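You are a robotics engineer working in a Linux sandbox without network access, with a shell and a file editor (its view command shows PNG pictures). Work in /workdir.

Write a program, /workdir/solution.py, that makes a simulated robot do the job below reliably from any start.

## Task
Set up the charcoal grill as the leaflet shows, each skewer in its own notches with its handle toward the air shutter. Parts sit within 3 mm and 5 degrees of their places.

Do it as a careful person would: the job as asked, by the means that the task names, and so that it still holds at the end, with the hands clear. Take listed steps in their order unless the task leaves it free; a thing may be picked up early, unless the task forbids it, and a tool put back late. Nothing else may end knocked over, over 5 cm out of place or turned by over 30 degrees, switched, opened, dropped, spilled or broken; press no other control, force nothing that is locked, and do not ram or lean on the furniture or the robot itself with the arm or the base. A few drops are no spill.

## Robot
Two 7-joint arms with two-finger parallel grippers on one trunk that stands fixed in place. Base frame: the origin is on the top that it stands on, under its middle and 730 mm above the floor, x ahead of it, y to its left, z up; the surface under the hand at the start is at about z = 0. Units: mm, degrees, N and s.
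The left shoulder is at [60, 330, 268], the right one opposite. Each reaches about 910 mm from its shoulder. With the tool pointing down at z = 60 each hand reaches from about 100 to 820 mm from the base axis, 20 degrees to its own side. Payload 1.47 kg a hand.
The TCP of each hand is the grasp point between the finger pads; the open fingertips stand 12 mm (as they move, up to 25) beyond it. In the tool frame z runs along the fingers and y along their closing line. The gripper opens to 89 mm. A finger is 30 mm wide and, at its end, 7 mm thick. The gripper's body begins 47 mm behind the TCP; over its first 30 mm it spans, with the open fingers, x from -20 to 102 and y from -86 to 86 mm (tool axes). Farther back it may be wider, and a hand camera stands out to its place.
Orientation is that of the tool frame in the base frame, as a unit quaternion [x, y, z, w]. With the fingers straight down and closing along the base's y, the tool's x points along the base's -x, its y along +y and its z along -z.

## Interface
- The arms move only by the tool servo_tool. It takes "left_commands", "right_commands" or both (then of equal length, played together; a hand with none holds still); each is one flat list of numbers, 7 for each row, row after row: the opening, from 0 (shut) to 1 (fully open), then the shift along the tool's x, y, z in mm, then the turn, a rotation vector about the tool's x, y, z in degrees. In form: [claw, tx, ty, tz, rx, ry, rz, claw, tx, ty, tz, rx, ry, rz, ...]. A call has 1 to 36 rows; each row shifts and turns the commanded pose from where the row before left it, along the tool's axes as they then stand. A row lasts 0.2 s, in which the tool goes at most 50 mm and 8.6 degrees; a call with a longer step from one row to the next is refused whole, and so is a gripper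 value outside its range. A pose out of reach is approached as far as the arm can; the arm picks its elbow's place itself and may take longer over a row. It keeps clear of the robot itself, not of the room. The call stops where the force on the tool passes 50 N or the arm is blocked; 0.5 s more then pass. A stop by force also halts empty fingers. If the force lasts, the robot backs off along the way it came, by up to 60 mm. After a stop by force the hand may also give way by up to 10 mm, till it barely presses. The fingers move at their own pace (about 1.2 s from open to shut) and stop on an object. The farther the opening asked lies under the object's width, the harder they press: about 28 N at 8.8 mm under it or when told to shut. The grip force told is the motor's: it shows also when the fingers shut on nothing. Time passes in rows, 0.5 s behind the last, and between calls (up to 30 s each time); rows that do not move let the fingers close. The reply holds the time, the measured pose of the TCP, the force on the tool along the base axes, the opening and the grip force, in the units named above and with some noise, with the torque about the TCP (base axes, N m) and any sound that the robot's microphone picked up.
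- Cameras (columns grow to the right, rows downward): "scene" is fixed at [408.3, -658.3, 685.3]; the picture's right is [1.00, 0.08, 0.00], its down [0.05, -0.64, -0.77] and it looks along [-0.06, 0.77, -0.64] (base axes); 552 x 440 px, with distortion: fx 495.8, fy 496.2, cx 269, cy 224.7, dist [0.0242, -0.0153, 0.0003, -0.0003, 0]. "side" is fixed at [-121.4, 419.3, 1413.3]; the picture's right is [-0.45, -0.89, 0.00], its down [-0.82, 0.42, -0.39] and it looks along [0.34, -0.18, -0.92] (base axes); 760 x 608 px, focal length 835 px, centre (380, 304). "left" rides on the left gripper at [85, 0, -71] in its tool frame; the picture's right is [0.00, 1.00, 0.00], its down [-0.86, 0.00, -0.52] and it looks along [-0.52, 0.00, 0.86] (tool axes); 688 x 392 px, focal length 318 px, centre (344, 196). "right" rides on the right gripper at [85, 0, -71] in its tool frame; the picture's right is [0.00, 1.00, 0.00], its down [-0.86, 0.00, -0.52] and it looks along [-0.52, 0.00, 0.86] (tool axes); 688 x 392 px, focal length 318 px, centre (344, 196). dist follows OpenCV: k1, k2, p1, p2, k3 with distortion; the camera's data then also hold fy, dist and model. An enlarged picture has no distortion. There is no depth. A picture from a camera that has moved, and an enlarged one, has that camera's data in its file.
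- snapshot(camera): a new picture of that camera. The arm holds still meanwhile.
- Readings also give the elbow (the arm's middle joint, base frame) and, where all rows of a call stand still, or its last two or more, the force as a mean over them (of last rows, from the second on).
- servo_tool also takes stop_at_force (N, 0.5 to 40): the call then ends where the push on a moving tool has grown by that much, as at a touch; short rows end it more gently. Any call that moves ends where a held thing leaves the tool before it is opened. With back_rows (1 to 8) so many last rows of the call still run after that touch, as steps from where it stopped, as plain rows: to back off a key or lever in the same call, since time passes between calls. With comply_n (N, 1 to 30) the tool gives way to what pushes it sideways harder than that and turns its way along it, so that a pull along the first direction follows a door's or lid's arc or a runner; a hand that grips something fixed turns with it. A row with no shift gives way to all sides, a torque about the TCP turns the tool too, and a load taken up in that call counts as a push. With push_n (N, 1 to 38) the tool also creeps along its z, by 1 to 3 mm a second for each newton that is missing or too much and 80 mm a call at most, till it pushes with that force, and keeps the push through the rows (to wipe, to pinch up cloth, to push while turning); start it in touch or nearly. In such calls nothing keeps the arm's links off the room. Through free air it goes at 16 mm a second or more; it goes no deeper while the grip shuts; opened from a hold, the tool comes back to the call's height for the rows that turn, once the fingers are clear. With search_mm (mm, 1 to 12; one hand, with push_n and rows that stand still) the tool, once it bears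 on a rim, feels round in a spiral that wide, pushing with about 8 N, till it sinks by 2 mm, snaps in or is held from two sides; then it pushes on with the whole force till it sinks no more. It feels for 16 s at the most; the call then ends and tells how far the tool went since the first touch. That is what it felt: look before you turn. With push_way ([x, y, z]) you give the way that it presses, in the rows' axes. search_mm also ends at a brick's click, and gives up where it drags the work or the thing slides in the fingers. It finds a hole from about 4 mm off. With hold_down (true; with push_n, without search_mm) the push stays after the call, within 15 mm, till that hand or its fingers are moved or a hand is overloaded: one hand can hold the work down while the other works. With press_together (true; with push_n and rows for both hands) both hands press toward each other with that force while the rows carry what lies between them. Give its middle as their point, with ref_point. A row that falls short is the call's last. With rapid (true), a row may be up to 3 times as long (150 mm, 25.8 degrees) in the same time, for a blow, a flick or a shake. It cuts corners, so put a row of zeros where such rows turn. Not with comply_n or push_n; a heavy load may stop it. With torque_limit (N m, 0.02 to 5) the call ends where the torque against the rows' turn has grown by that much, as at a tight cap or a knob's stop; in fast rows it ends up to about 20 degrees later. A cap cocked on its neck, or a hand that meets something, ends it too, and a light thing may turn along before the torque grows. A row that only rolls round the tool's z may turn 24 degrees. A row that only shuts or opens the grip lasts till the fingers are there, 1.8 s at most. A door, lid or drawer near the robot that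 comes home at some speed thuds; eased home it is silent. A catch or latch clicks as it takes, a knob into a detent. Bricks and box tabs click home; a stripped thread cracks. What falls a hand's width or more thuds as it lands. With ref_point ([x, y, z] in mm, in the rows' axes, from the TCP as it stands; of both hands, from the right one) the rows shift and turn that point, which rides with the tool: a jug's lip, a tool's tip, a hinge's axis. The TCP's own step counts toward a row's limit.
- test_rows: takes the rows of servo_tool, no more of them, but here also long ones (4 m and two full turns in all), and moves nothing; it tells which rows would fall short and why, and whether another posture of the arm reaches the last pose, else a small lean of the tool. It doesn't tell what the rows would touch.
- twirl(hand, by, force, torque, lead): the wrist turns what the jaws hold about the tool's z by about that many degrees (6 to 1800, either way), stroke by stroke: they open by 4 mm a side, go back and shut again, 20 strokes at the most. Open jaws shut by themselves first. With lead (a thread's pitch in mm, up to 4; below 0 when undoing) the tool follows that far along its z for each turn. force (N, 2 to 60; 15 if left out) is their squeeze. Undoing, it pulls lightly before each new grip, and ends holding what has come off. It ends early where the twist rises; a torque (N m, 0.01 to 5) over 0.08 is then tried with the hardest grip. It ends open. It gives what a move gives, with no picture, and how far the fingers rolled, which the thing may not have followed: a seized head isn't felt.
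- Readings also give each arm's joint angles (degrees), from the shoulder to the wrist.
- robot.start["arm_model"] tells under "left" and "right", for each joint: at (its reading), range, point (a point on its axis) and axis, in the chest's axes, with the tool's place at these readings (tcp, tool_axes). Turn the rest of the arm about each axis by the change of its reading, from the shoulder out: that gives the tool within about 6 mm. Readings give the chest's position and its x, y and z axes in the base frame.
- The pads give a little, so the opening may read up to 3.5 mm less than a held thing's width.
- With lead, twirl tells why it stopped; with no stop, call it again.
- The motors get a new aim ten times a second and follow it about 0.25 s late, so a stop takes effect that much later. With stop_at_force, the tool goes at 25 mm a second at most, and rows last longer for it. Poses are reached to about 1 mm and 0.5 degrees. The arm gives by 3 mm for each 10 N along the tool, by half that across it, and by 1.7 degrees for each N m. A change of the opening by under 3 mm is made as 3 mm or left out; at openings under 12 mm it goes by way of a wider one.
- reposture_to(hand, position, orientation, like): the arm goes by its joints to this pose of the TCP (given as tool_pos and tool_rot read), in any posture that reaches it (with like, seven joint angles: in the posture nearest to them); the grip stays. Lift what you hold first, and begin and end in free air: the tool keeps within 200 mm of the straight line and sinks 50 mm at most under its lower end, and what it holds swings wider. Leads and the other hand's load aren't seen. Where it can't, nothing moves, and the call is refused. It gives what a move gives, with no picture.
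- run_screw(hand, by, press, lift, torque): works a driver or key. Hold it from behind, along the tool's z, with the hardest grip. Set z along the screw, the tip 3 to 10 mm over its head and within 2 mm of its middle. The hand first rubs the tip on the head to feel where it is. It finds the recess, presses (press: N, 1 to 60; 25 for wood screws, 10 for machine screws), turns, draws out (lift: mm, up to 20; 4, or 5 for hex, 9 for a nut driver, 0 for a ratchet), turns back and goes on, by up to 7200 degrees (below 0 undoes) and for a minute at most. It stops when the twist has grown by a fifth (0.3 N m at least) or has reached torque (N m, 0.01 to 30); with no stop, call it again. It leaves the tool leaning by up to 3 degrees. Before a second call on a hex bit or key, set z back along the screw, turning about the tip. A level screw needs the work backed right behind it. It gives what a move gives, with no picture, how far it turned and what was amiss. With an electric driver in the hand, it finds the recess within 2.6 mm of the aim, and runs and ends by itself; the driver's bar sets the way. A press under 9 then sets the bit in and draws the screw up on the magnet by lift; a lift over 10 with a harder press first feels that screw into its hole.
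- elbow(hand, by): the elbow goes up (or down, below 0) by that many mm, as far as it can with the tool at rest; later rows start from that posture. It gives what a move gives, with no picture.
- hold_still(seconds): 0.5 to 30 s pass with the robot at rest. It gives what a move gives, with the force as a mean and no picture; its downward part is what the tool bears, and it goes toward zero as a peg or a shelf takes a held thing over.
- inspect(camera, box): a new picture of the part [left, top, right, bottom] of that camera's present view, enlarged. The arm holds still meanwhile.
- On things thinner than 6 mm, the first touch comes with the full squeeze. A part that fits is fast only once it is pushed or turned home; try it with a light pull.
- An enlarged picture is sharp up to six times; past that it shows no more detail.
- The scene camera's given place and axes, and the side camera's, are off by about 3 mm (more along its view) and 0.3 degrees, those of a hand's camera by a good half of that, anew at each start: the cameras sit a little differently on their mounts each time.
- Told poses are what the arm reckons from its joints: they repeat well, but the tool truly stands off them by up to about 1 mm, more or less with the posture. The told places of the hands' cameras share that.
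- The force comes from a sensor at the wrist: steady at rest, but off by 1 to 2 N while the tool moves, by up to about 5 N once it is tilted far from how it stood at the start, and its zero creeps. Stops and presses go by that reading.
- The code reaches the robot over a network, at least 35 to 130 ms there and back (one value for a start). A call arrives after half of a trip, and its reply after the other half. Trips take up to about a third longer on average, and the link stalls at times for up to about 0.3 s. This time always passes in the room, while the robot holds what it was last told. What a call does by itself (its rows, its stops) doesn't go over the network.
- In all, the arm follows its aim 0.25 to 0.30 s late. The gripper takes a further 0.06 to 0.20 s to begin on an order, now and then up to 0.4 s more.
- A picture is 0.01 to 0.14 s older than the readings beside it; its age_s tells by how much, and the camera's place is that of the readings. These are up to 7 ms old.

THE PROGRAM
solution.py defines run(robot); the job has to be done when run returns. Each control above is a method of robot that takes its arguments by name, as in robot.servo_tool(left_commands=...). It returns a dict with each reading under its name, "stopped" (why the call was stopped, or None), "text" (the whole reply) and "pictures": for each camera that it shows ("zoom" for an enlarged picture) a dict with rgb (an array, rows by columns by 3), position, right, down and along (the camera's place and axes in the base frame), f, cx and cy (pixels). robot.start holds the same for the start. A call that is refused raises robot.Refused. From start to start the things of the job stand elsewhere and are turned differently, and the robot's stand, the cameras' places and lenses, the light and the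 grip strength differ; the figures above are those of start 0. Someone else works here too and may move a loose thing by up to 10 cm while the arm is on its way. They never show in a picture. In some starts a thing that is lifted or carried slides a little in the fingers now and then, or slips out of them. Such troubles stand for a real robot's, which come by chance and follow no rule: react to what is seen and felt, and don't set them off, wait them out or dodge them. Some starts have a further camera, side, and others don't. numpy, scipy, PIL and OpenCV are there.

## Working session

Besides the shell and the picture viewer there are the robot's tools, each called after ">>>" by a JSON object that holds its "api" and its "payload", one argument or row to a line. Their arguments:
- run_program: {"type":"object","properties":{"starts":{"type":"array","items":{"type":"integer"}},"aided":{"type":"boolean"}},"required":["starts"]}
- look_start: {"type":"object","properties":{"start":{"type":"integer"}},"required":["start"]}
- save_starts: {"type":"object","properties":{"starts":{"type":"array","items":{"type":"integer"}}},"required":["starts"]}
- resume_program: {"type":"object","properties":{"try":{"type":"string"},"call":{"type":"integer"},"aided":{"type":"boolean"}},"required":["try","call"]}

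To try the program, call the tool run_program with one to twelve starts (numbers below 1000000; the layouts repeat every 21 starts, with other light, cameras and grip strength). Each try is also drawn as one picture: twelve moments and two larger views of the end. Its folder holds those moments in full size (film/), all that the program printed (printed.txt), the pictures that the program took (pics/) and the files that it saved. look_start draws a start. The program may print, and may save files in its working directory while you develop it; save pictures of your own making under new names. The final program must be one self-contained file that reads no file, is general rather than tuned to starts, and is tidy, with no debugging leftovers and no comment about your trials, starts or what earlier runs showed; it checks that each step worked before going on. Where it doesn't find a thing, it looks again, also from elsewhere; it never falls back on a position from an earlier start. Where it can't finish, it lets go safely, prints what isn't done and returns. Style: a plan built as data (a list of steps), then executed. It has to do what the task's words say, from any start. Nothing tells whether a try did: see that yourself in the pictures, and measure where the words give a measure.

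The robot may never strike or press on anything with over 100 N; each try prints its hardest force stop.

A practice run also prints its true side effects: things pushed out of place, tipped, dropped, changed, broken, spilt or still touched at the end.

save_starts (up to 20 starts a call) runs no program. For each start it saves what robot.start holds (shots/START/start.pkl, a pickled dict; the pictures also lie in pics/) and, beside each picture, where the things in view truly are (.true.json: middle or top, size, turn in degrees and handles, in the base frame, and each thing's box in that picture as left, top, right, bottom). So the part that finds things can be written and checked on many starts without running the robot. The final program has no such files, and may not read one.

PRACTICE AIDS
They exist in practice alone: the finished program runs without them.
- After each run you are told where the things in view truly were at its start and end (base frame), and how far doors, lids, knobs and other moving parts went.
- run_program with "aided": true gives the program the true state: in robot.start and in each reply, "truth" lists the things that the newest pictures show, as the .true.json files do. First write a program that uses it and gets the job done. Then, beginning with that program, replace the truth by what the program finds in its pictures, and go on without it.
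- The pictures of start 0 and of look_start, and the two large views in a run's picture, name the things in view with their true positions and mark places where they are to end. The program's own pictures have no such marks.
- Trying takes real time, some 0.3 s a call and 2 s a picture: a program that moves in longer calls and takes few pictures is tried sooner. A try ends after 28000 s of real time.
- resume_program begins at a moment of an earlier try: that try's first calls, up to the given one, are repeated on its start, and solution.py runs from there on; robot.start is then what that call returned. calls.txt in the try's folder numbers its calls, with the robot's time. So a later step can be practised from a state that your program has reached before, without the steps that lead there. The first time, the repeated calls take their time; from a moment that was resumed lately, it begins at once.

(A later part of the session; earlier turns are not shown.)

```bash
cd /workdir; cat src/c_things.py src/c_arm.py
```

```text
# ---------------------------------------------------------------- the things of the job

def front_panel(x0, x1, z0, z1):
    """The edges of a label or an opening on the grill's front wall."""
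    corners = np.array([(x0, -67.8, z0), (x1, -67.8, z0), (x1, -67.8, z1), (x0, -67.8, z1)])
    return np.vstack([edge(corners[i - 1], corners[i], (-Y, out)) for i, out in enumerate((-X, -Z, X, Z))])


def grill_shape():
    walls = mirrored(box(135, (49.4, 67.5), (14, 112.2), 1.5), 'y') + mirrored(box((116.8, 135), 52, (14, 112.2), 1.5), 'x')
    ledges = mirrored(box((102.7, 119), 52, (35, 66), 1.5), 'x')
    brackets = [b for x, y in (((108, 126), (51, 55.1)), ((108, 126), (62, 66.1)), ((126, 131.5), (51, 66.1)))
                for b in mirrored(box(x, y, (112.2, 122.6), 1), 'xy')]
    guides = mirrored(box((23.8, 37.1), (-76.2, -72.5), (14, 62), 1), 'x') + mirrored(box((32.8, 37.1), (-72.5, -67.5), (14, 62), 1), 'x')
    return Shape(('clay', walls + ledges + [box(119, 52, (14, 35))]), ('umber', [box(150, (-90, 82), (3, 14), 1.5)]),
                 ('steel', brackets + guides), ('iron', [], front_panel(-21, 21, 37.8, 59.2)),
                 ('white', [], front_panel(58, 118, 41.3, 92.3), front_panel(-118, -58, 41.3, 92.3)))


def grate_shape():
    slits = [edge(np.array([x + 2.6 * side, y0, 6]), np.array([x + 2.6 * side, y1, 6]), (Z, -side * X), spacing=15)
             for x in np.linspace(-106.8, 106.8, 20) for side in (1, -1) for y0, y1 in ((-40, -22), (-10, 10), (22, 40))
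             if abs(x) > 10]
    return Shape(('iron', [box(114.8, 47.4, (0, 6), 0.8), box(7, 8, (6, 32), 1)] + mirrored(box(109, (16, 20), (6, 11), 0.8), 'y')),
                 ('iron', [], *slits))


def rail_shape():
    notch = ((6.4, 24), (2.6, 20), (2.6, 16), (-2.6, 16), (-2.6, 20), (-6.4, 24))
    corners = [(-125, 0), (125, 0), (125, 24), *((at + x, z) for at in (65, 0, -65) for x, z in notch), (-125, 24)]
    teeth = mirrored(box((5, 60), 3, (16, 24), 0.4), 'x') + mirrored(box((70, 125), 3, (16, 24), 0.4), 'x')
    return Shape(('steel', teeth + [box(125, 3, (0, 16), 0.4)], prism(corners, (-3, 3), 0.4)))


def charcoal_shape():
    turns = np.radians(np.arange(22.5, 360, 45))
    return Shape(('coal', [box(13, 42, 13, 9)], prism(14.07 * np.c_[np.cos(turns), np.sin(turns)], (-42.2, 42.2), 3)),
                 bulk=[box(8, 40.5, 8)])


def skewer_shape(food, middles, radius, half_length, *between):
    pieces = [box(radius, (y - half_length, y + half_length), radius, min(radius, half_length) - 0.3) for y in middles]
    return Shape((food, pieces), ('bamboo', [box(1.7, (-100, 72), 1.7, 0.6)]), *between, bulk=[box(6, 40, 6)])


def leaflet_shape():
    """The leaflet's board; only its lower part is looked for."""
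    foot, rise = 210 * X, 180 * Y
    edges = edge(-foot, foot, (Z, -Y)), edge(foot, foot + rise, (Z, X)), edge(-foot, rise - foot, (Z, -X))
    return Shape(('white', [box(210, (0, 180), (-3, 0))], *edges), bulk=[box(209.5, (1, 300), (-58, -0.5))])


def slotted_shape(length, height, floor, lands):
    width = lands[-1][1]
    return Shape(('wood', [box(length, y, (floor, height), 0.8) for y in lands] + [box(length, width, (0, floor), 0.8)]),
                 bulk=[box(length - 1, width - 1, (-30, 1))])


@dataclass(eq=False)
class Grasp:
    tool: np.ndarray                # the tool's pose in the thing's frame
    width: float                    # of the thing between the fingers
    cost: float
    shut: float = 0.0               # the opening that is asked to hold it
    successors: tuple = ()          # the grasps by which the other hand has to take it over

    @property
    def opening(self):
        return min(self.width + 11, FULL_OPENING) if self.width else 0.0


def grasps(tips, closings, width, cost=0.0, rolls=(0,), tilts=(0, 15, -15, 30, -30), axis=0.0, **more):
    """Grasps from above with the fingertips at a point.

    They are tilted about the closing line without reaching deeper, and rolled about a level axis at the given height."""
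    return [Grasp(frame((*tips[:2], axis), np.cross(Z, closing), closing, -Z) @ pose(x=roll)
                  @ pose((axis - tips[2] - 14 * math.sin(math.radians(abs(tilt)))) * Z, y=tilt) @ pose(-fingertip(width) * Z),
                  width, cost + (tilt / 25) ** 2, **more)
            for closing in closings for roll in rolls for tilt in tilts]


def when_lying(rest, holds):
    """Grasps that were laid out over a thing lying as rest, in the thing's own frame."""
    return [replace(grasp, tool=inv(rest) @ grasp.tool) for grasp in holds]


def pinches(point, turn, thickness):
    """Grasps by the faces at a point of a flat thing's rim, which is on top once the thing is turned so far about y."""
    holds = grasps((0, 0, -12), [Y, -Y], thickness, ASIDE, tilts=(0, 25, -25)) + grasps((0, 0, -6), [Y, -Y], thickness, ASIDE + 6, tilts=(0,))
    return when_lying(pose(y=turn) @ inv(pose(point)), holds)


@dataclass(eq=False)
class Kind:
    shape: Shape
    rests: tuple = (AS_IS,)         # how it may lie on a flat surface
    twins: tuple = (AS_IS,)         # poses in which it looks and works the same
    wobble: tuple = (0.1, 0.1)      # likely tilt about x and y of that surface, degrees
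    levels: tuple = ()              # heights at which other things may lie on it
    grasps: tuple = ()
    spills: tuple = ()              # how else it may lie after a fall
    round: bool = False             # it looks the same however it has rolled about y
    play: float = 2.0               # how far it is likely to turn between the fingers, degrees

    @property
    def sides(self):
        return self.rests[:1] + self.spills

    @cached_property
    def leans(self):
        """How it may stand against something, steeply tilted from its flattest side."""
        leans, side = [], self.sides[-1]
        for axis, way in itertools.product((0,) if self.round else (0, 1), (1, -1)):
            length = np.ptp(apply(side, self.shape.points)[:, 1 - axis])
            for tilt in np.arange(38, 91 if self.round else 160, np.clip(1100 / length, 12, 20)):
                T = pose((0, 0, 0), *np.roll((way * tilt, 0), axis)) @ side
                if all(norm(T[2, :3] - (U @ twin)[2, :3]) > 0.15 for U in (*self.sides, *leans) for twin in self.twins):
                    leans.append(self.grounded(T))
        return leans

    def tilt(self, T):
        """By how many degrees a pose is off lying on the nearest side."""
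        return math.degrees(math.acos(min(max(T[2, :3] @ (side @ twin)[2, :3] for side in self.sides for twin in self.twins), 1)))

    def grounded(self, T):
        """The pose, turned as T, in which the thing touches the ground and has its middle over the origin."""
        return pose(-np.r_[apply(T, self.shape.middle)[:2], apply(T, self.shape.points)[:, 2].min()]) @ T

    @property
    def tall(self):
        return np.ptp(self.shape.points, axis=0).min() > 45

    @property
    def radius(self):
        return norm(self.shape.points, axis=1).max()


@dataclass(eq=False)
class Thing:
    name: str
    kind: Kind
    pose: np.ndarray                # where it was last seen
    seated: bool = False            # it has been put into the grill
    fallen: bool = False            # it may lie on any side, and on anything

    @property
    def middle(self):
        return apply(self.pose, self.kind.shape.middle)


def solids(things):
    """The things as obstacles and screens."""
    return [(thing.pose, thing.kind.shape.cores) for thing in things]


def skewer_kind(shape, holds):
    return Kind(shape, tuple(pose((0, 0, 13), x=tilt) for tilt in (0, 10, -10)), wobble=(3, 0.01), grasps=holds, round=True)


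def stick_grasps():
    """A firm skewer is held by its bare stick: best by the handle, with the camera over the food."""
    holds = grasps((0, -82, -6), [X], 3.4) + grasps((0, -92, -6), [X], 3.4, 2)
    for y in (-85, -66, 64):
        holds += grasps((0, y, -6), [X, -X], 3.4, ASIDE) + grasps((0, y, -4), [X, -X], 3.4, ASIDE + 2, (25, -25))
    return holds


def soft_grasps():
    """Soft meat is crushed wherever the skewer is pinched hard, so two balls are held with about 1 N."""
    return [g for y in (-15, 15) for z, cost, rolls in ((-7, 0, [0]), (-6, ASIDE, [12, -12]), (-3, ASIDE + 2, [22, -22]))
            for g in grasps((0, y, z), [X, -X], 25, cost, rolls, shut=23)]


def charcoal_grasps():
    """A stick is held round its middle. Beside a wall it is taken aslant or by its ends."""
    holds = grasps((0, 0, -5), [X, -X], 26) + grasps((0, 0, -3), [X, -X], 27, ASIDE, (15, -15, 25, -25, 38, -38))
    for x, (z, cost) in itertools.product((0, 6, -6), ((-5, 5), (2, 8))):
        holds += grasps((x, 0, z), [Y, -Y], 84, ASIDE + cost)
    return holds


def shutter_kind():
    """The shutter is held by its side edges: best from behind and so high up that its foot can enter the guides.

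    One that lies on its back is taken by its knob and passed to the other hand."""
    knob_down, knob_up = pose((0, 44, 1.4), x=72.8), pose((0, -46, 1.5), x=-90)
    behind = tuple(Grasp(frame(corner, -Y, -X, -Z) @ pose(y=lean) @ pose((15.5, 0, -fingertip(64))), 64, ((lean - 44) / 7) ** 2)
                   for lean, corner in ((42, (0, -3, 68)), (50, (0, -5.5, 66)), (58, (0, -9, 65))))
    holds = [*behind, *when_lying(knob_up, grasps((0, 35, 12), [X, -X], 14, tilts=(0,), successors=behind)),
             *when_lying(knob_up, grasps((0, 35, 10), [X, -X], 14, ASIDE) + grasps((0, 35.4, 10), [Y, -Y], 18, ASIDE))]
    for y, z, cost, rolls in ((-36, 10, 0, [0]), (-15, 5, 0, [0]), (5, 3.5, 0, [0]), (22, 3, 2, [0]), (-25, 11, 3, [10, -10])):
        holds += when_lying(knob_down, grasps((0, y, z), [X, -X], 64, ASIDE + cost, rolls, axis=21))
    for x, z, turn in ((24, 92, 0), (-24, 92, 0), (0, 0, 180), (-32, 40, 90), (32, 40, -90)):
        holds += pinches((x, 0, z), turn, 3)
    return Kind(Shape(('polished', [box(32, 1.5, (0, 92), 0.4)]), ('meat', [box(7, (-24, -1.5), (72.4, 90.4), 1.5)])),
                (knob_down,), wobble=(1, 1), grasps=holds, spills=(knob_up,), play=0.5)


def rail_kind():
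    """A rail is held by its faces. One that lies flat is taken by its edges and passed to the other hand."""
    flat = pose((0, -12, 3), x=-90)
    holds = [g for x in (0, 30, -30) for g in grasps((x, 0, 12), [Y, -Y], 6, abs(x) / 20)]
    for z, cost in ((1.3, 0), (2.5, 6), (3.7, 12)):
        for way in (1, -1):
            successors = tuple(grasps((-45 * way, 0, 10), [way * Y], 6, tilts=(0, -15)))
            holds += when_lying(flat, grasps((42 * way, 0, z), [-way * Y], 24, cost, tilts=(0,), successors=successors))
        for x in (0, 30, -30, 85, -85):
            holds += when_lying(flat, grasps((x, 0, z), [Y, -Y], 24, ASIDE + cost + abs(x) / 10, tilts=(0,)))
    for x, (z, turn) in itertools.product((30, -30, 100, -100), ((24, 0), (0, 180))):
        holds += pinches((x, 0, z), turn, 6)
    return Kind(rail_shape(), twins=BOTH_WAYS, wobble=(0.5, 0.2), grasps=holds, spills=(flat,))


ASIDE = 20      # the cost of a grasp that serves only to lay a thing out in the open
BOTH_WAYS = (AS_IS, HALF_TURN)
GRILL = Kind(grill_shape())
LEAFLET = Kind(leaflet_shape(), (pose((0, 0, 5), x=60),))
HOLDER = Kind(slotted_shape(125, 17, 8, ((-45, -27.6), (-20.4, 20.4), (27.6, 45))), twins=BOTH_WAYS, levels=(8.5,))
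STAND = Kind(slotted_shape(40, 40, 10, ((-35, -2.3), (2.3, 35))), twins=BOTH_WAYS)
PLATE = Kind(Shape(('white', [box(105, 70, (0, 9), 2)]), bulk=[box(102, 67, (-30, 1))]), twins=BOTH_WAYS, levels=(8.5,))
SHUTTER = shutter_kind()
GRATE = Kind(grate_shape(), twins=BOTH_WAYS, wobble=(0.5, 0.3),
             grasps=grasps((0, 0, 13), [X, -X], 14) + grasps((0, 0, 15), [Y, -Y], 16, cost=0.5))
CHARCOAL = Kind(charcoal_shape(), (pose((0, 0, 13)),), BOTH_WAYS, (1, 0.01), grasps=charcoal_grasps(), round=True)
RAIL = rail_kind()
LEEK = ('leek', mirrored(box(11, (10.5, 24.5), 7, 6.5), 'y'), np.zeros((0, 13)))
CHICKEN = skewer_kind(skewer_shape('chicken', (-35.2, 0, 35.2), 13.1, 10.6, LEEK), stick_grasps())
PEPPER = skewer_kind(skewer_shape('pepper', (-33.8, -11.3, 11.3, 33.8), 13, 11.5), stick_grasps())
MEATBALL = skewer_kind(skewer_shape('meat', (-30.2, 0, 30.2), 12.3, 14.2), soft_grasps())


# ---------------------------------------------------------------- the robot's body

DOWN = pose(y=180)
CAMERA = frame([85, 0, -71], [0, 1, 0], [-.856, 0, -.517], [-.517, 0, .856])
FULL_OPENING = 88.8
FOLDED = ((-30, 130), (-50, 140), (-10, 110), (-40, 110))       # shoulder and elbow angles that hold the hand high
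PARKED = ((105, 30, 55), (120, 25, 70), (105, 0, 85), (100, -25, 115), (50, -25, 115), (35, -30, 120))    # outward turn first
EFFORT = np.array([1, 1.5, 1, 1.5, 0.7, 0.7, 0.4])              # how much a degree of each joint counts
TABLE = (np.eye(4), np.array([box(2000, 2000, (-200, 0))]))
TRUNK = (np.eye(4), np.array([box((-120, 55), 55, (0, 125)), box((-300, 30), 30, (0, 1200))]))


def fingertip(opening):
    """How far the fingertips stand beyond the TCP; they swing on 55 mm links."""
    return math.sqrt(55 ** 2 - (opening / 2 - 8.9) ** 2) - 30


def finger_boxes(opening):
    half, tip = opening / 2, fingertip(opening)
    return np.array(mirrored(box(15.5, (half, half + 7), (tip - 41, tip)), 'y')
                    + mirrored(box(12, (half, half + 14), (tip - 41, tip - 11)), 'y')
                    + mirrored(box(14, (max(half - 8, 3), half + 24), (-47, tip - 41)), 'y'))


def finger_shape():
    """The edges of the open fingers, in tool axes."""
    rows = []
    for side in (Y, -Y):
        for start, end, normals in (((15.5, 51.8, 2), (15.5, 51.8, 8), (X, side)), ((15.5, 46.8, 9.45), (15.5, 49.9, 9.45), (X, Z)),
                                    ((-11, 44.4, 9.85), (11, 44.4, 9.85), (-side, Z)), ((7, 59.1, -19), (7, 59.1, -3), (X, side)),
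                                    ((-14.15, 44.4, -22), (-14.15, 44.4, 6), (-side, -X))):
            rows.append(edge(start * (X + side + Z), end * (X + side + Z), normals, spacing=0.8))
    return Shape(('rubber', [box(2, 2, 2)], *rows))


@lru_cache(None)
def hand_points(opening):
    """Points over the gripper, in tool axes, with the room that each one needs."""
    elbow = 52 + 0.4 * opening
    body = mirrored(box(7, (40, elbow), (-80, -36 - 0.28 * opening)), 'y') + [
        box(27, 53, (-100, -46)), box(38, 53, (-150, -100)), box((-58, -30), 24, (-123, -84))]
    camera = apply(CAMERA, surface_points([box(15, 15, (-29, 0))], 15))
    fingers, rest = surface_points(finger_boxes(opening), 11), np.vstack([surface_points(body, 24), camera])
    return np.vstack([fingers, rest]), np.r_[np.zeros(len(fingers)), np.full(len(rest), 5.0)]


class Arm:
    """Kinematics of one arm, for many postures at once."""

    def __init__(self, model, chest):
        self.reading = np.array(model['at'])
        self.low, self.high = np.array(model['range']).T
        self.points, self.axes = np.array(model['point']) + chest, unit(model['axis'])
        self.tool = frame(np.array(model['tcp']) + chest, *model['tool_axes'])
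        self.shoulder, self.sense = self.points[0], np.sign(self.axes[0, 2])
        self.column = (pose(self.shoulder * [1, 1, 0]), np.array([box(64, 48, (0, 330)), box(48, 64, (0, 330))]))

    def forward(self, joints):
        """The tool's poses, and a point and the direction of every joint's axis."""
        turns = np.radians(np.atleast_2d(joints) - self.reading)[..., None, None]
        T = np.tile(np.eye(4), (len(turns), 1, 1))
        points, axes = [], []
        for i, (point, axis) in enumerate(zip(self.points, self.axes)):
            K, R = np.cross(np.eye(3), axis), T[:, :3, :3].copy()
            points.append(R @ point + T[:, :3, 3])
            axes.append(R @ axis)
            T[:, :3, :3] = R @ (np.eye(3) + np.sin(turns[:, i]) * K + (1 - np.cos(turns[:, i])) * (K @ K))
            T[:, :3, 3] = points[-1] - T[:, :3, :3] @ point
        return T @ self.tool, np.stack(points, 1), np.stack(axes, 1)

    def solve(self, goals, near=None):
        """Joint angles for the goals, with the elbow up, and the strain of each posture (inf: out of reach)."""
        goals = np.reshape(goals, (-1, 4, 4))
        if near is None:
            wrist = goals[:, :3, 3] - 247 * goals[:, :3, 2] - self.shoulder
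            q = np.tile([0., -20, 0, 120, 0, 80, 0], (len(goals), 1))
            q[:, 0] = self.sense * np.degrees(np.arctan2(wrist[:, 1], wrist[:, 0]))
            D = np.swapaxes(self.forward(q)[0][:, :3, :3], 1, 2) @ goals[:, :3, :3]
            q[:, 6] = self.sense * np.degrees(np.arctan2(D[:, 1, 0] - D[:, 0, 1], D[:, 0, 0] + D[:, 1, 1]))
        else:
            q = np.array(np.broadcast_to(near, (len(goals), 7)))
        for i in range(30):
            T, points, axes = self.forward(q)
            turn = Rotation.from_matrix(goals[:, :3, :3] @ np.swapaxes(T[:, :3, :3], 1, 2)).as_rotvec()
            error = np.hstack([goals[:, :3, 3] - T[:, :3, 3], 250 * turn])[..., None]
            Jt = np.radians(np.concatenate([np.cross(axes, T[:, None, :3, 3] - points), 250 * axes], 2))
            J = np.swapaxes(Jt, 1, 2)
            inverse = Jt @ inv(J @ Jt + 0.03 * np.eye(6))
            wish = (-q * [0, 0, 0.6, 0, 0, 0, 0] + 2 * (np.clip(q, self.low + 8, self.high - 8) - q) * [1, 1, 1, 1, 1, 1, 0])
            wish = wish[..., None] * (i < 25)
            step = (inverse @ (error - J @ wish) + wish)[..., 0]
            q += step / np.maximum(1, np.abs(step).max(1, keepdims=True) / 25)
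            q[:, :6] = np.clip(q[:, :6], self.low[:6], self.high[:6])
        if near is None:
            q[:, 6] = (q[:, 6] + 180) % 360 - 180
        spare = np.minimum(q - self.low, self.high - q)
        strain = ((np.maximum([30, 20, 30, 12, 30, 30, 35] - spare, 0) / [20, 12, 20, 8, 20, 20, 20]) ** 2).sum(1)
        strain += (np.maximum(50 - q[:, 3], 0) / 15) ** 2 + (np.maximum(25 - q[:, 5], 0) / 20) ** 2
        strain += (q[:, 2] / 60) ** 2 + (q[:, 4] / 90) ** 2
        reached = (norm(error[..., 0], axis=1) < 0.5) & (spare.min(1) > 1.5) & (spare[:, 6] > 10) & (q[:, 3] > 30)
        return q, np.where(reached, strain, np.inf)

    def link_spheres(self, joints):
        """The tool's poses, and balls that cover the arm from the upper arm to the gripper."""
        T, points, axes = self.forward(joints)
        shoulder, elbow, wrist = points[:, 1], points[:, 3], points[:, 5]
        forearm = axes[:, 4] * np.sign(((wrist - elbow) * axes[:, 4]).sum(1, keepdims=True))
        balls = [((shoulder + elbow) / 2, 100), (elbow, 110)]
        balls += [(wrist - back * forearm, radius) for back, radius in ((0, 75), (70, 80), (140, 85), (210, 75), (280, 80))]
        balls += [(T[:, :3, 3] - back * T[:, :3, 2], 52) for back in (170, 215, 260)]
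        return T, np.stack([b[0] for b in balls], 1), np.array([b[1] for b in balls], float)


def view(eye, target, toward):
    """The tool's pose that looks from eye at target, with the fingers on the side of the heading toward."""
    along = unit(np.subtract(target, eye))
    right = unit(np.cross(pose(z=toward)[:3, 0], along))
    return frame(eye, right, np.cross(along, right), along) @ inv(CAMERA)
```

```bash
cd /workdir; cat src/a_geometry.py src/d_vision.py; cat dev/sv.py 2>/dev/null | head -60; cat dev/ov.py
```

```text
import copy
import itertools
import math
from collections import Counter
from contextlib import suppress
from dataclasses import dataclass, replace
from functools import cached_property, lru_cache

import cv2
import numpy as np
from numpy.linalg import inv, norm
from scipy.spatial.transform import Rotation


# ---------------------------------------------------------------- geometry (mm, degrees; poses are 4 x 4)

def unit(v):
    v = np.asarray(v, float)
    return v / np.maximum(norm(v, axis=-1, keepdims=True), 1e-9)


def pose(at=(0, 0, 0), x=0.0, y=0.0, z=0.0):
    """The pose at a point, turned about the fixed x, y and z axes in that order."""
    T = np.eye(4)
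    T[:3, :3] = Rotation.from_euler('xyz', [x, y, z], degrees=True).as_matrix()
    T[:3, 3] = at
    return T


X, Y, Z = np.eye(3)
AS_IS, HALF_TURN = pose(), pose(z=180)


def frame(at, *axes):
    """The pose at a point whose axes are nearest to the three given ones."""
    u, _, vt = np.linalg.svd(np.column_stack(axes))
    T = np.eye(4)
    T[:3, :3], T[:3, 3] = u @ vt, at
    return T


def nudge(step):
    """The pose made of a shift and a rotation vector in degrees."""
    T = np.eye(4)
    T[:3, :3], T[:3, 3] = Rotation.from_rotvec(step[3:], degrees=True).as_matrix(), step[:3]
    return T


def offset(A, B):
    """The shift and rotation vector that lead from A to B, in A's axes."""
    D = inv(A) @ B
    return np.r_[D[:3, 3], Rotation.from_matrix(D[:3, :3]).as_rotvec(degrees=True)]


def raised(T, by):
    return pose((0, 0, by)) @ T


def apply(T, points):
    return np.asarray(points, float) @ np.swapaxes(T[..., :3, :3], -1, -2) + (T[:3, 3] if T.ndim == 2 else T[:, None, :3, 3])


def heading(v):
    return math.degrees(math.atan2(v[1], v[0]))


def box(x, y, z, bevel=0.0):
    """A box from its three ranges; a single number is a range to both sides of zero."""
    ranges = np.array([(-r, r) if np.isscalar(r) else sorted(r) for r in (x, y, z)], float)
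    return np.r_[ranges.mean(1), np.ptp(ranges, axis=1) / 2, bevel]


def mirrored(b, axes):
    """A box together with its mirror images along the named axes."""
    signs = itertools.product(*[(1, -1) if a in axes else (1,) for a in 'xyz'])
    return [np.r_[b[:3] * s, b[3:]] for s in signs]


def distance_to(boxes, points):
    """Signed distance from each point to the nearest of the boxes."""
    q = np.abs(points[..., None, :] - boxes[:, :3]) - boxes[:, 3:6]
    return (norm(np.maximum(q, 0), axis=-1) + np.minimum(q.max(-1), 0)).min(-1)


def hidden_by(boxes, points, eye, grow=0.0):
    """Which of the points the boxes hide from the eye."""
    ray = (eye - points)[:, None, :]
    ray = np.where(np.abs(ray) < 1e-6, 1e-6, ray)
    middle, half = (boxes[:, :3] - points[:, None, :]) / ray, (boxes[:, 3:6] + grow) / np.abs(ray)
    return (np.maximum((middle - half).max(-1), 0) < np.minimum((middle + half).min(-1), 1)).any(-1)


def surface_points(boxes, spacing):
    points = []
    for b in boxes:
        grid = np.stack(np.meshgrid(*[np.linspace(-1, 1, int(2 * h / spacing) + 2) for h in b[3:6]]), -1).reshape(-1, 3)
        points.append(b[:3] + b[3:6] * grid[np.abs(grid).max(1) > 0.999])
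    return np.vstack(points)


def clearance(obstacles, points, radii=0.0, enough=40.0):
    """For each row of points, how far they all stay from the obstacles, each a pose and its boxes."""
    radii = np.broadcast_to(radii, points.shape[:2])
    middles = points.mean(1)
    spans = (norm(points - middles[:, None], axis=-1) + radii).max(1)
    least = np.full(len(points), enough)
    for T, boxes in obstacles:
        low, high = (boxes[:, :3] - boxes[:, 3:6]).min(0), (boxes[:, :3] + boxes[:, 3:6]).max(0)
        bounds, back = np.r_[(low + high) / 2, (high - low) / 2][None], inv(T)
        rows = np.flatnonzero(distance_to(bounds, apply(back, middles)) - spans < least)
        if len(rows):
            local = apply(back, points[rows])
            gaps = distance_to(bounds, local) - radii[rows]
            near = gaps < least[rows, None]
            gaps[near] = distance_to(boxes, local[near]) - radii[rows][near]
            least[rows] = np.minimum(least[rows], gaps.min(1))
    return least


def ball_gaps(points, radii, balls, sizes):
    """For each row of points, how far they all stay from the balls."""
    return ((norm(points[:, :, None] - balls, axis=-1) - sizes).min(2) - radii).min(1)


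# ---------------------------------------------------------------- pictures

class Picture:
    """A hand camera's picture, with the tool's pose and what of the gripper is in the way."""

    def __init__(self, shot, tool, opening, mount):
        rgb = shot['rgb'].astype(np.float32)
        self.tool, self.mount = tool, mount
        self.novelty = self.smoothness = np.ones(rgb.shape[:2], np.float32)     # in each pixel, how much an edge and coal count
        self.fingers = finger_boxes(opening) + [0, 0, 0, 2, 2, 2, 0]
        self.f, self.centre = shot['f'], np.array([shot['cx'], shot['cy']]) - 0.5
        self.size = np.array(rgb.shape[1::-1])
        tone = cv2.GaussianBlur(np.sqrt(255 * rgb), (0, 0), 0.7)
        self.tone = 2 * tone - tone.mean(-1, keepdims=True)
        logs = np.log(cv2.GaussianBlur(rgb, (0, 0), 0.7) + 4)
        self.colour = np.dstack([logs.mean(-1), logs[..., 0] - logs[..., 1], logs[..., 1] - logs[..., 2]])

    def balance(self, table):
        """Makes the colours relative to the table's, whose brightness follows the camera's exposure."""
        self.colour -= table
        some = self.colour[::4, ::4].reshape(-1, 3)
        some = some[(np.abs(some) < [0.6, 0.035, 0.035]).all(1), 0]
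        self.colour[..., 0] -= np.percentile(np.r_[some, np.zeros(500)], 60)

    @property
    def pose(self):
        return self.tool @ self.mount

    def pixels(self, points):
        """Where points of the base frame fall in the picture, and how far ahead of the camera they are."""
        local = apply(inv(self.pose), points)
        depth = np.maximum(local[..., 2], 1)
        return local[..., :2] / depth[..., None] * self.f + self.centre, depth

    def on_level(self, pixels, z):
        """The x and y at which the sight lines through the pixels reach a height."""
        rays = np.c_[(pixels - self.centre) / self.f, np.ones(len(pixels))] @ self.pose[:3, :3].T
        return self.pose[:2, 3] + rays[:, :2] * (z - self.pose[2, 3]) / np.minimum(rays[:, 2:], -0.01)

    @cached_property
    def edge_pixels(self):
        """The pixels on edges, with the edges' directions and strengths."""
        dx, dy = (cv2.Sobel(self.tone, -1, *order) / 4 for order in ((1, 0), (0, 1)))
        xx, yy, xy = ((a * b).sum(-1) for a, b in ((dx, dx), (dy, dy), (dx, dy)))
        slope, turn = np.sqrt(xx + yy), np.arctan2(2 * xy, xx - yy) / 2
        pixels, normals = np.dstack(np.meshgrid(*map(np.arange, self.size))), np.dstack([np.cos(turn), np.sin(turn)])
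        crest = (slope > 8) & (slope >= sample(slope, pixels + normals)) & (slope > sample(slope, pixels - normals))
        return pixels[crest], normals[crest][:, ::-1] * [1, -1], (slope[crest] - 5) / (slope[crest] + 15)

    def shows(self, points, kinds):
        """How well the points have the palette's colours."""
        pixels, depth = self.pixels(points)
        return likeness(sample(self.colour, pixels), kinds) * np.where((kinds == COAL) & (depth < 450), sample(self.smoothness, pixels), 1)

    def without(self, things):
        """A copy in which the edges of the things count little.

        A fallen stick lies along the ribs of the grate, so it is told from that by being smooth instead."""
        rest, blank = copy.copy(self), np.ones(self.novelty.shape, np.uint8)
        for thing in things:
            if thing.kind is GRATE and thing.seated:
                fine, coarse = (cv2.GaussianBlur(self.colour[..., 0], (0, 0), width) for width in (0.8, 2.2))
                rest.smoothness = 1 / (1 + (cv2.erode(cv2.medianBlur(np.abs(fine - coarse), 5), None) / 0.04) ** 4)
            else:
                points, _, shows = thing.kind.shape.outline(apply(inv(thing.pose), self.pose[:3, 3]))
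                points = apply(thing.pose, points[shows])
                columns, rows = np.rint(self.pixels(points[self.sees(points)])[0]).astype(int).T
                blank[rows, columns] = 0
        rest.novelty = np.clip(cv2.distanceTransform(blank, cv2.DIST_L2, 3) / 2 - 0.5, 0.3, 1)
        return rest

    def overlooks(self, point):
        """Whether a point is in the picture, near and seen steeply enough for judging what is there."""
        sight = self.pose[:3, 3] - point
        return self.sees(point[None])[0] and norm(sight) < 650 and sight[2] > 0.7 * norm(sight)

    def sees(self, points, screens=()):
        """Which of the points are in the picture, hidden neither by the fingers nor by the screens (poses and boxes)."""
        pixels, depth = self.pixels(points)
        seen = (depth > 25) & (pixels > 3).all(1) & (pixels < self.size - 4).all(1)
        for T, boxes in [(self.tool, self.fingers), *screens]:
            back = inv(T)
            seen[seen] = ~hidden_by(boxes, apply(back, points[seen]), apply(back, self.pose[:3, 3]))
        return seen


def sample(image, pixels):
    pixels = pixels.astype(np.float32)
    return cv2.remap(image, pixels[..., 0], pixels[..., 1], cv2.INTER_LINEAR, borderMode=cv2.BORDER_REPLICATE)


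class Traces:
    """What a picture shows across each visible edge sample of a shape, up to reach mm to either side."""

    def __init__(self, picture, shape, T, screens, reach, most=2000, across=None):
        eye = picture.pose[:3, 3]
        points, sides, shows = shape.outline(apply(inv(T), eye))
        points, sides, along = apply(T, points), sides @ T[:3, :3].T, shape.edges[:, 3:6] @ T[:3, :3].T
        shows &= np.abs((unit(points - eye) * along).sum(1)) < 0.97
        if across is not None:
            shows &= np.abs(along @ across) < 0.8
        shows[shows] = picture.sees(points[shows], screens)
        self.index = np.flatnonzero(shows)[::1 + shows.sum() // most]
        self.points, self.sides = points[self.index], sides[self.index]
        self.slack = 0.05 * shape.edges[self.index, 12]         # rounded outlines are less exact
        if len(self.index) == 0:
            return
        pixels = picture.pixels(self.points)[0]
        tangents = unit(picture.pixels(self.points + 0.1 * along[self.index])[0] - pixels)
        normals = tangents[:, ::-1] * [1, -1]
        gain = ((picture.pixels(self.points + 0.1 * self.sides)[0] - pixels) * normals).sum(1) * 10
        normals *= np.sign(gain)[:, None]
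        self.pixels, self.normals, self.step = pixels, normals, 0.5 / np.abs(gain)      # mm per half pixel
        self.half = int(reach / np.median(self.step)) + 4
        steps = np.arange(-self.half - 3, self.half + 4) / 2
        lines = pixels[:, None] + steps[:, None] * normals[:, None]
        back, middle, ahead = (sample(picture.tone, lines + shift * tangents[:, None]) for shift in (-1.5, 0, 1.5))
        tone, drift = (back + middle + ahead) / 3, (ahead - back) / 3
        slope, slant = norm(tone[:, 4:] - tone[:, :-4], axis=-1), norm(drift[:, 4:] + drift[:, 2:-2] + drift[:, :-4], axis=-1)
        before, here, after = slope[:, :-2], slope[:, 1:-1], slope[:, 2:]
        inside = likeness(sample(picture.colour, lines[:, :-6]), shape.colours[self.index, None])
        square = np.sqrt(np.maximum(here ** 2 - 0.8 * slant[:, 1:-1] ** 2, 0))      # an edge that runs another way does not count
        strength = np.maximum(square - 3, 0) / (here + 10) * (0.3 + 0.7 * inside) * sample(picture.novelty, lines[:, 3:-3])
        self.peaks = np.where((here >= before) & (here > after), strength, 0)
        fine = (before - after) / (2 * np.minimum(before - 2 * here + after, -1e-6))
        self.offsets = (np.arange(-self.half, self.half + 1) + np.clip(fine, -0.5, 0.5)) * self.step[:, None]

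    def rates(self, about):
        """How far each sample moves outward, in mm, for each mm and degree that the shape moves in the frame about."""
        sides = self.sides @ about[:3, :3]
        return np.c_[sides, np.radians(np.cross(apply(inv(about), self.points), sides))]

    def support(self, shifts, tolerance):
        """For each column of shifts (mm), the sum of the edge strengths found that near to the samples."""
        ramp = np.arange(self.peaks.shape[1]) * (self.step / (tolerance + 3 * self.step))[:, None]
        field = np.maximum(np.maximum.accumulate(self.peaks + ramp, 1) - ramp,
                           np.maximum.accumulate((self.peaks - ramp)[:, ::-1], 1)[:, ::-1] + ramp)
        columns = np.clip(shifts / self.step[:, None] + (self.half + 0.5), 0, 2 * self.half).astype(int)
        return np.take_along_axis(field, columns, 1).sum(0)

    def nearest(self, tolerance):
        """For each sample, how far out the best edge near it lies, how strong that is, and its weight in a fit."""
        width = (tolerance + self.slack + 2 * self.step)[:, None]
        votes = self.peaks / (1 + (self.offsets / width) ** 2) ** 2
        rows, best = np.arange(len(votes)), votes.argmax(1)
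        return self.offsets[rows, best], votes[rows, best], votes[rows, best] / (1 + (4 * self.step) ** 2)


def fit(shape, T, pictures, spread, screens=(), about=None):
    """Moves a shape from T onto its edges in the pictures. spread holds the likely error in the frame about.

    Returns the pose, the strength of its edges all round (0 to 1) and how many edge samples were in view."""
    about = pose(T[:3, 3]) if about is None else about
    spread, moved, random = np.array(spread, float), np.zeros(6), np.random.default_rng(0)
    levers = np.median(norm(np.cross(apply(inv(about) @ T, shape.edges[:, :3])[:, None], np.eye(3)), axis=-1), 0)
    doubt = max(*spread[:3], *np.radians(spread[3:]) * levers)

    def placed():
        return about @ nudge(moved) @ inv(about) @ T

    def traces(reach, most):
        found = [Traces(p, shape, placed(), screens, reach, most) for p in pictures]
        return [t for t in found if len(t.index)]

    for scale in (1.0, 0.3) if doubt > 2.5 else (1.0,):
        found = traces(3 * doubt * scale, 60 + 400 // len(pictures))
        count, best = sum(len(t.index) for t in found), np.zeros(6)
        for share in (scale, scale / 2, scale / 4) if count else ():
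            tries = best + np.vstack([np.zeros(6), random.normal(size=(700, 6)) * spread * share])
            score = sum(t.support(t.rates(about) @ tries.T, doubt * share) for t in found) / count
            best = tries[np.argmax(score - 0.003 * (((moved + tries) / spread) ** 2).sum(1))]
        moved += best
    for tolerance in (1.0, 0.6, 0.4, 0.4):
        found = traces(2.0, 2000)
        if not found:
            return T, 0.0, 0
        rates = np.vstack([t.rates(about) for t in found])
        errors, votes, weights = np.hstack([t.nearest(tolerance) for t in found])
        normal = rates.T @ (weights[:, None] * rates) + np.diag(spread ** -2)
        moved += np.linalg.solve(normal, rates.T @ (weights * errors) - moved / spread ** 2)
    sectors = shape.sectors[np.concatenate([t.index for t in found])]
    counts = np.bincount(sectors)
    strengths = np.bincount(sectors, votes) / np.maximum(counts, 1)
    return placed(), math.exp(np.average(np.log(strengths + 0.02), weights=counts / (counts + 8))), len(votes)


def slid(shape, T, pictures, screens, reach):
    """Slides a shape lengthwise, by up to reach mm, to where the edges across it fit best."""
    way = T[:3, np.ptp(shape.points, axis=0).argmax()]
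    shifts = np.arange(-reach, reach + 0.1, 0.5)
    found = [Traces(p, shape, T, screens, reach, across=way) for p in pictures]
    score = sum(t.support(np.outer(t.sides @ way, shifts), 0.7) for t in found if len(t.index)) + 1e-3
    return pose(way * shifts[np.argmax(score * (1 - 0.1 * np.abs(shifts) / reach))]) @ T


def colour_match(shape, T, pictures, screens):
    """How well the shape's faces have their colours in the pictures (0 to 1), and the most of them that one shows.

    Those that look up count most, as the others lie in shade or mirror the table."""
    points, weights = apply(T, shape.faces), 0.2 + shape.facing(apply(inv(T), T[:3, 3] + 2000 * Z))
    total, weight, most = 0, 0.2, 0
    for picture in pictures:
        facing = shape.facing(apply(inv(T), picture.pose[:3, 3]))
        seen = np.flatnonzero(facing)[picture.sees(points[facing], screens)]
        if len(seen):
            total += weights[seen] @ picture.shows(points[None, seen], shape.face_colours[seen])[0]
            weight += weights[seen].sum()
            most = max(most, len(seen) / facing.sum())
    return total / weight, most


import pickle,glob,numpy as np
def path(i): return sorted(glob.glob(f'/workdir/runs/00[789]_start{i}/survey.pkl'))[-1]
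def load(i): return pickle.load(open(path(i),'rb'))
from lib import *
import glob
KIND={n:k for n,k,_ in SCENE}
def kept(run):
    f=open(f'/workdir/runs/{run}/kept.pkl','rb'); out=[]
    while True:
        try: out.append(pickle.load(f))
        except EOFError: break
    files=sorted(x for x in glob.glob(f'/workdir/runs/{run}/pics/*.png') if not x.split('/')[-1].startswith('000'))
    files.sort(key=lambda x:int(x.split('/')[-1].split('_')[0]))
    for e,x in zip(out,files[max(len(files)-len(out),0):]): e['file']=x
    for e in out:
        if e['table'] is None: e['table'],e['mount']=next(((o['table'],o['mount']) for o in out if o['hand']==e['hand'] and o['table'] is not None),(None,CAMERA))
    return out
def pic(e):
    rgb=cv2.imread(e['file'])[:,:,::-1].copy(); p=Picture(dict(rgb=rgb,f=317.7,cx=344,cy=196),e['tool'],e['opening'],e['mount']); p.rgb=rgb
    if e['table'] is not None: p.balance(e['table'])
    return p
def things(e): return [Thing(n,KIND[n],T,s) for n,T,s in e['things']]
def draw(e,on=True,zoom=1):
    p=pic(e); th=things(e); im=(255*(p.rgb[:,:,::-1]/255.)**.7).astype(np.uint8)
    if zoom!=1: im=cv2.resize(im,None,fx=zoom,fy=zoom,interpolation=cv2.INTER_CUBIC)
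    for t in th if on else ():
        tr=Traces(p,t.kind.shape,t.pose,solids(o for o in th if o is not t),2)
        if not len(tr.index): continue
        _,v,w=tr.nearest(.4); P=(tr.pixels+.5)*zoom-.5
        for a,n,vv in zip(P,tr.normals,v):
            tt=n[::-1]*[1,-1]*1.2; cv2.line(im,tuple(((a-tt)*16).astype(int)),tuple(((a+tt)*16).astype(int)),(0,255,0) if vv>.2 else (0,0,255),1,cv2.LINE_AA,4)
    cv2.putText(im,str(e['call']),(3,14),0,.5,(0,0,255),1); return im
if __name__=='__main__':
    ims=[]
    for a in sys.argv[1:]:
        if '_' in a: K=kept(a)
        else: ims.append(draw(min(K,key=lambda e:abs(e['call']-int(a.rstrip('n')))),not a.endswith('n')))
    mont(ims,'v/a.png',2)
```

```bash
cd /workdir; ls runs/042_start28 runs/042_start28/film; grep -n "stopped\|TROUBLE" runs/042_start28/log.txt | head -40; ls shots | head -50; ls shots/28 shots/28/pics
```

```text
runs/042_start28:
calls.txt
film
film.png
kept.pkl
landed.pkl
log.txt
pics
printed.txt
replies.txt
solution.py
truth.pkl

runs/042_start28/film:
00_0s.png
01_51s.png
02_115s.png
03_186s.png
04_342s.png
05_473s.png
06_720s.png
07_938s.png
08_1156s.png
09_1423s.png
10_1664s.png
11_1997s.png
25:[97 193s] TROUBLE the air shutter slipped out of the fingers
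58:[231 439s] TROUBLE the grate slipped out of the fingers
83:[328 603s] TROUBLE the charcoal stick slipped out of the fingers
91:[363 658s] STOPPED servo_tool stopped in row 5 (left hand): the held thing left the tool; the commanded pose is now the measured one
93:[365 660s] TROUBLE the charcoal stick slipped out of the fingers
100:[386 693s] STOPPED servo_tool stopped in row 6 (left hand): the held thing left the tool; the commanded pose is now the measured one
102:[388 695s] TROUBLE the charcoal stick slipped out of the fingers
145:[537 938s] TROUBLE the rail slipped out of the fingers
177:[647 1113s] TROUBLE the rail slipped out of the fingers
211:[788 1376s] STOPPED servo_tool stopped in row 3 (left hand): it sank and bears again, or is held from two sides; the commanded pose is now the measured one
219:[811 1421s] STOPPED reposture_to stopped (left hand): the force on the tool passed its limit at 73 N (the readings are from after the stop); the commanded pose is now the measured one
220:[811 1421s] TROUBLE the left arm was stopped on its way: stopped (left hand): the force on the tool passed its limit at 73 N (the readings are from after the stop); the commanded pose is now the measured one
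221:[812 1423s] STOPPED reposture_to stopped (left hand): the force on the tool passed its limit at 50 N (the readings are from after the stop); the commanded pose is now the measured one
222:[812 1423s] TROUBLE the left arm was stopped on its way: stopped (left hand): the force on the tool passed its limit at 50 N (the readings are from after the stop); the commanded pose is now the measured one
223:[813 1424s] STOPPED reposture_to stopped (left hand): the force on the tool passed its limit at 51 N (the readings are from after the stop); the commanded pose is now the measured one
224:[813 1424s] TROUBLE the left arm was stopped on its way: stopped (left hand): the force on the tool passed its limit at 51 N (the readings are from after the stop); the commanded pose is now the measured one
225:[814 1425s] STOPPED reposture_to stopped (left hand): the force on the tool passed its limit at 61 N (the readings are from after the stop); the commanded pose is now the measured one
226:[814 1425s] TROUBLE the left arm was stopped on its way: stopped (left hand): the force on the tool passed its limit at 61 N (the readings are from after the stop); the commanded pose is now the measured one
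236:[852 1485s] TROUBLE the chicken skewer slipped out of the fingers
266:[939 1621s] TROUBLE the pepper skewer slipped out of the fingers
290:[1000 1718s] STOPPED reposture_to stopped (right hand): the force on the tool passed its limit at 95 N (the readings are from after the stop); the commanded pose is now the measured one
291:[1000 1718s] TROUBLE the right arm was stopped on its way: stopped (right hand): the force on the tool passed its limit at 95 N (the readings are from after the stop); the commanded pose is now the measured one
301:[1040 1779s] TROUBLE the meatball skewer slipped out of the fingers
308:[1075 1837s] STOPPED servo_tool stopped in row 1 (right hand): the held thing left the tool; the commanded pose is now the measured one
310:[1082 1845s] STOPPED servo_tool stopped in row 1 (right hand): the held thing left the tool; the commanded pose is now the measured one
312:[1088 1852s] TROUBLE the fingers missed the meatball skewer
0
1
10
11
12
13
14
15
16
17
18
19
2
20
21
22
23
24
25
26
27
28
29
3
30
31
32
33
34
35
36
37
38
39
4
5
6
7
8
9
shots/28:
pics
start.pkl

shots/28/pics:
000_left.json
000_left.png
000_left.true.json
000_right.json
000_right.png
000_right.true.json
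000_scene.json
000_scene.png
000_scene.true.json
000_side.json
000_side.png
000_side.true.json
```

```bash
cd /workdir; cat > /tmp/m.py <<'E'
import cv2,numpy as np
ims=[cv2.imread(f'/workdir/shots/{i}/pics/000_scene.png') for i in range(21)]
ims=[cv2.resize(im,(368,293)) for im in ims]
for i,im in enumerate(ims): cv2.putText(im,str(i),(5,20),0,.7,(0,0,255),2)
while len(ims)%5: ims.append(ims[0]*0)
cv2.imwrite('/workdir/v/a.png',np.vstack([np.hstack(ims[i:i+5]) for i in range(0,len(ims),5)]))
E
dev/py /tmp/m.py; cat shots/28/pics/000_scene.true.json | head -60
```

```text
{"time_s": 0.0, "things": [{"name": "clay table grill", "centre": [244.0, 192.0, 62.0], "size": [300.0, 172.0, 123.0], "yaw": -99.0, "tilt": 0, "foot_top_z": [0.0, 123.0], "box": [159, 165, 300, 310]}, {"name": "iron fire grate", "centre": [146.0, 518.0, 16.0], "size": [230.0, 95.0, 32.0], "yaw": 63.0, "tilt": 0, "foot_top_z": [0.0, 32.0]}, {"name": "air shutter", "centre": [502.0, 17.0, 4.0], "size": [64.0, 26.0, 92.0], "yaw": -158.0, "tilt": 73, "foot_top_z": [-21.0, 30.0], "box": [332, 193, 372, 227]}, {"name": "notched rail", "centre": [334.0, 515.0, 20.0], "size": [250.0, 6.0, 24.0], "yaw": -81.0, "tilt": 0, "foot_top_z": [8.0, 32.0], "box": [117, 140, 197, 177]}, {"name": "charcoal stick", "centre": [449.0, -132.0, 13.0], "size": [84.0, 26.0, 26.0], "yaw": 28.0, "tilt": 0, "foot_top_z": [0.0, 26.0], "box": [390, 237, 403, 273]}, {"name": "notched rail", "centre": [382.0, 522.0, 20.0], "size": [250.0, 6.0, 24.0], "yaw": -81.0, "tilt": 0, "foot_top_z": [8.0, 32.0], "box": [128, 129, 207, 167]}, {"name": "charcoal stick", "centre": [490.0, -54.0, 13.0], "size": [84.0, 26.0, 26.0], "yaw": -164.0, "tilt": 0, "foot_top_z": [0.0, 26.0], "box": [365, 211, 384, 244]}, {"name": "chicken skewer", "centre":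 [229.0, -85.0, 21.0], "size": [25.0, 172.0, 25.0], "yaw": -79.0, "tilt": 0, "foot_top_z": [9.0, 34.0], "box": [308, 279, 341, 347]}, {"name": "pepper skewer", "centre": [191.0, -219.0, 21.0], "size": [25.0, 172.0, 25.0], "yaw": 91.0, "tilt": 0, "foot_top_z": [9.0, 34.0], "box": [350, 330, 395, 403]}, {"name": "meatball skewer", "centre": [465.0, 162.0, 13.0], "size": [25.0, 172.0, 25.0], "yaw": -74.0, "tilt": 0, "foot_top_z": [0.0, 25.0], "box": [281, 169, 305, 217]}, {"name": "shutter stand", "centre": [395.0, -35.0, 20.0], "size": [80.0, 70.0, 40.0], "yaw": -90.0, "tilt": 0, "foot_top_z": [0.0, 40.0], "box": [323, 225, 372, 272]}, {"name": "skewer plate", "centre": [232.0, -158.0, 5.0], "size": [210.0, 140.0, 9.0], "yaw": -93.0, "tilt": 0, "foot_top_z": [0.0, 9.0], "box": [295, 282, 420, 395]}]}
```

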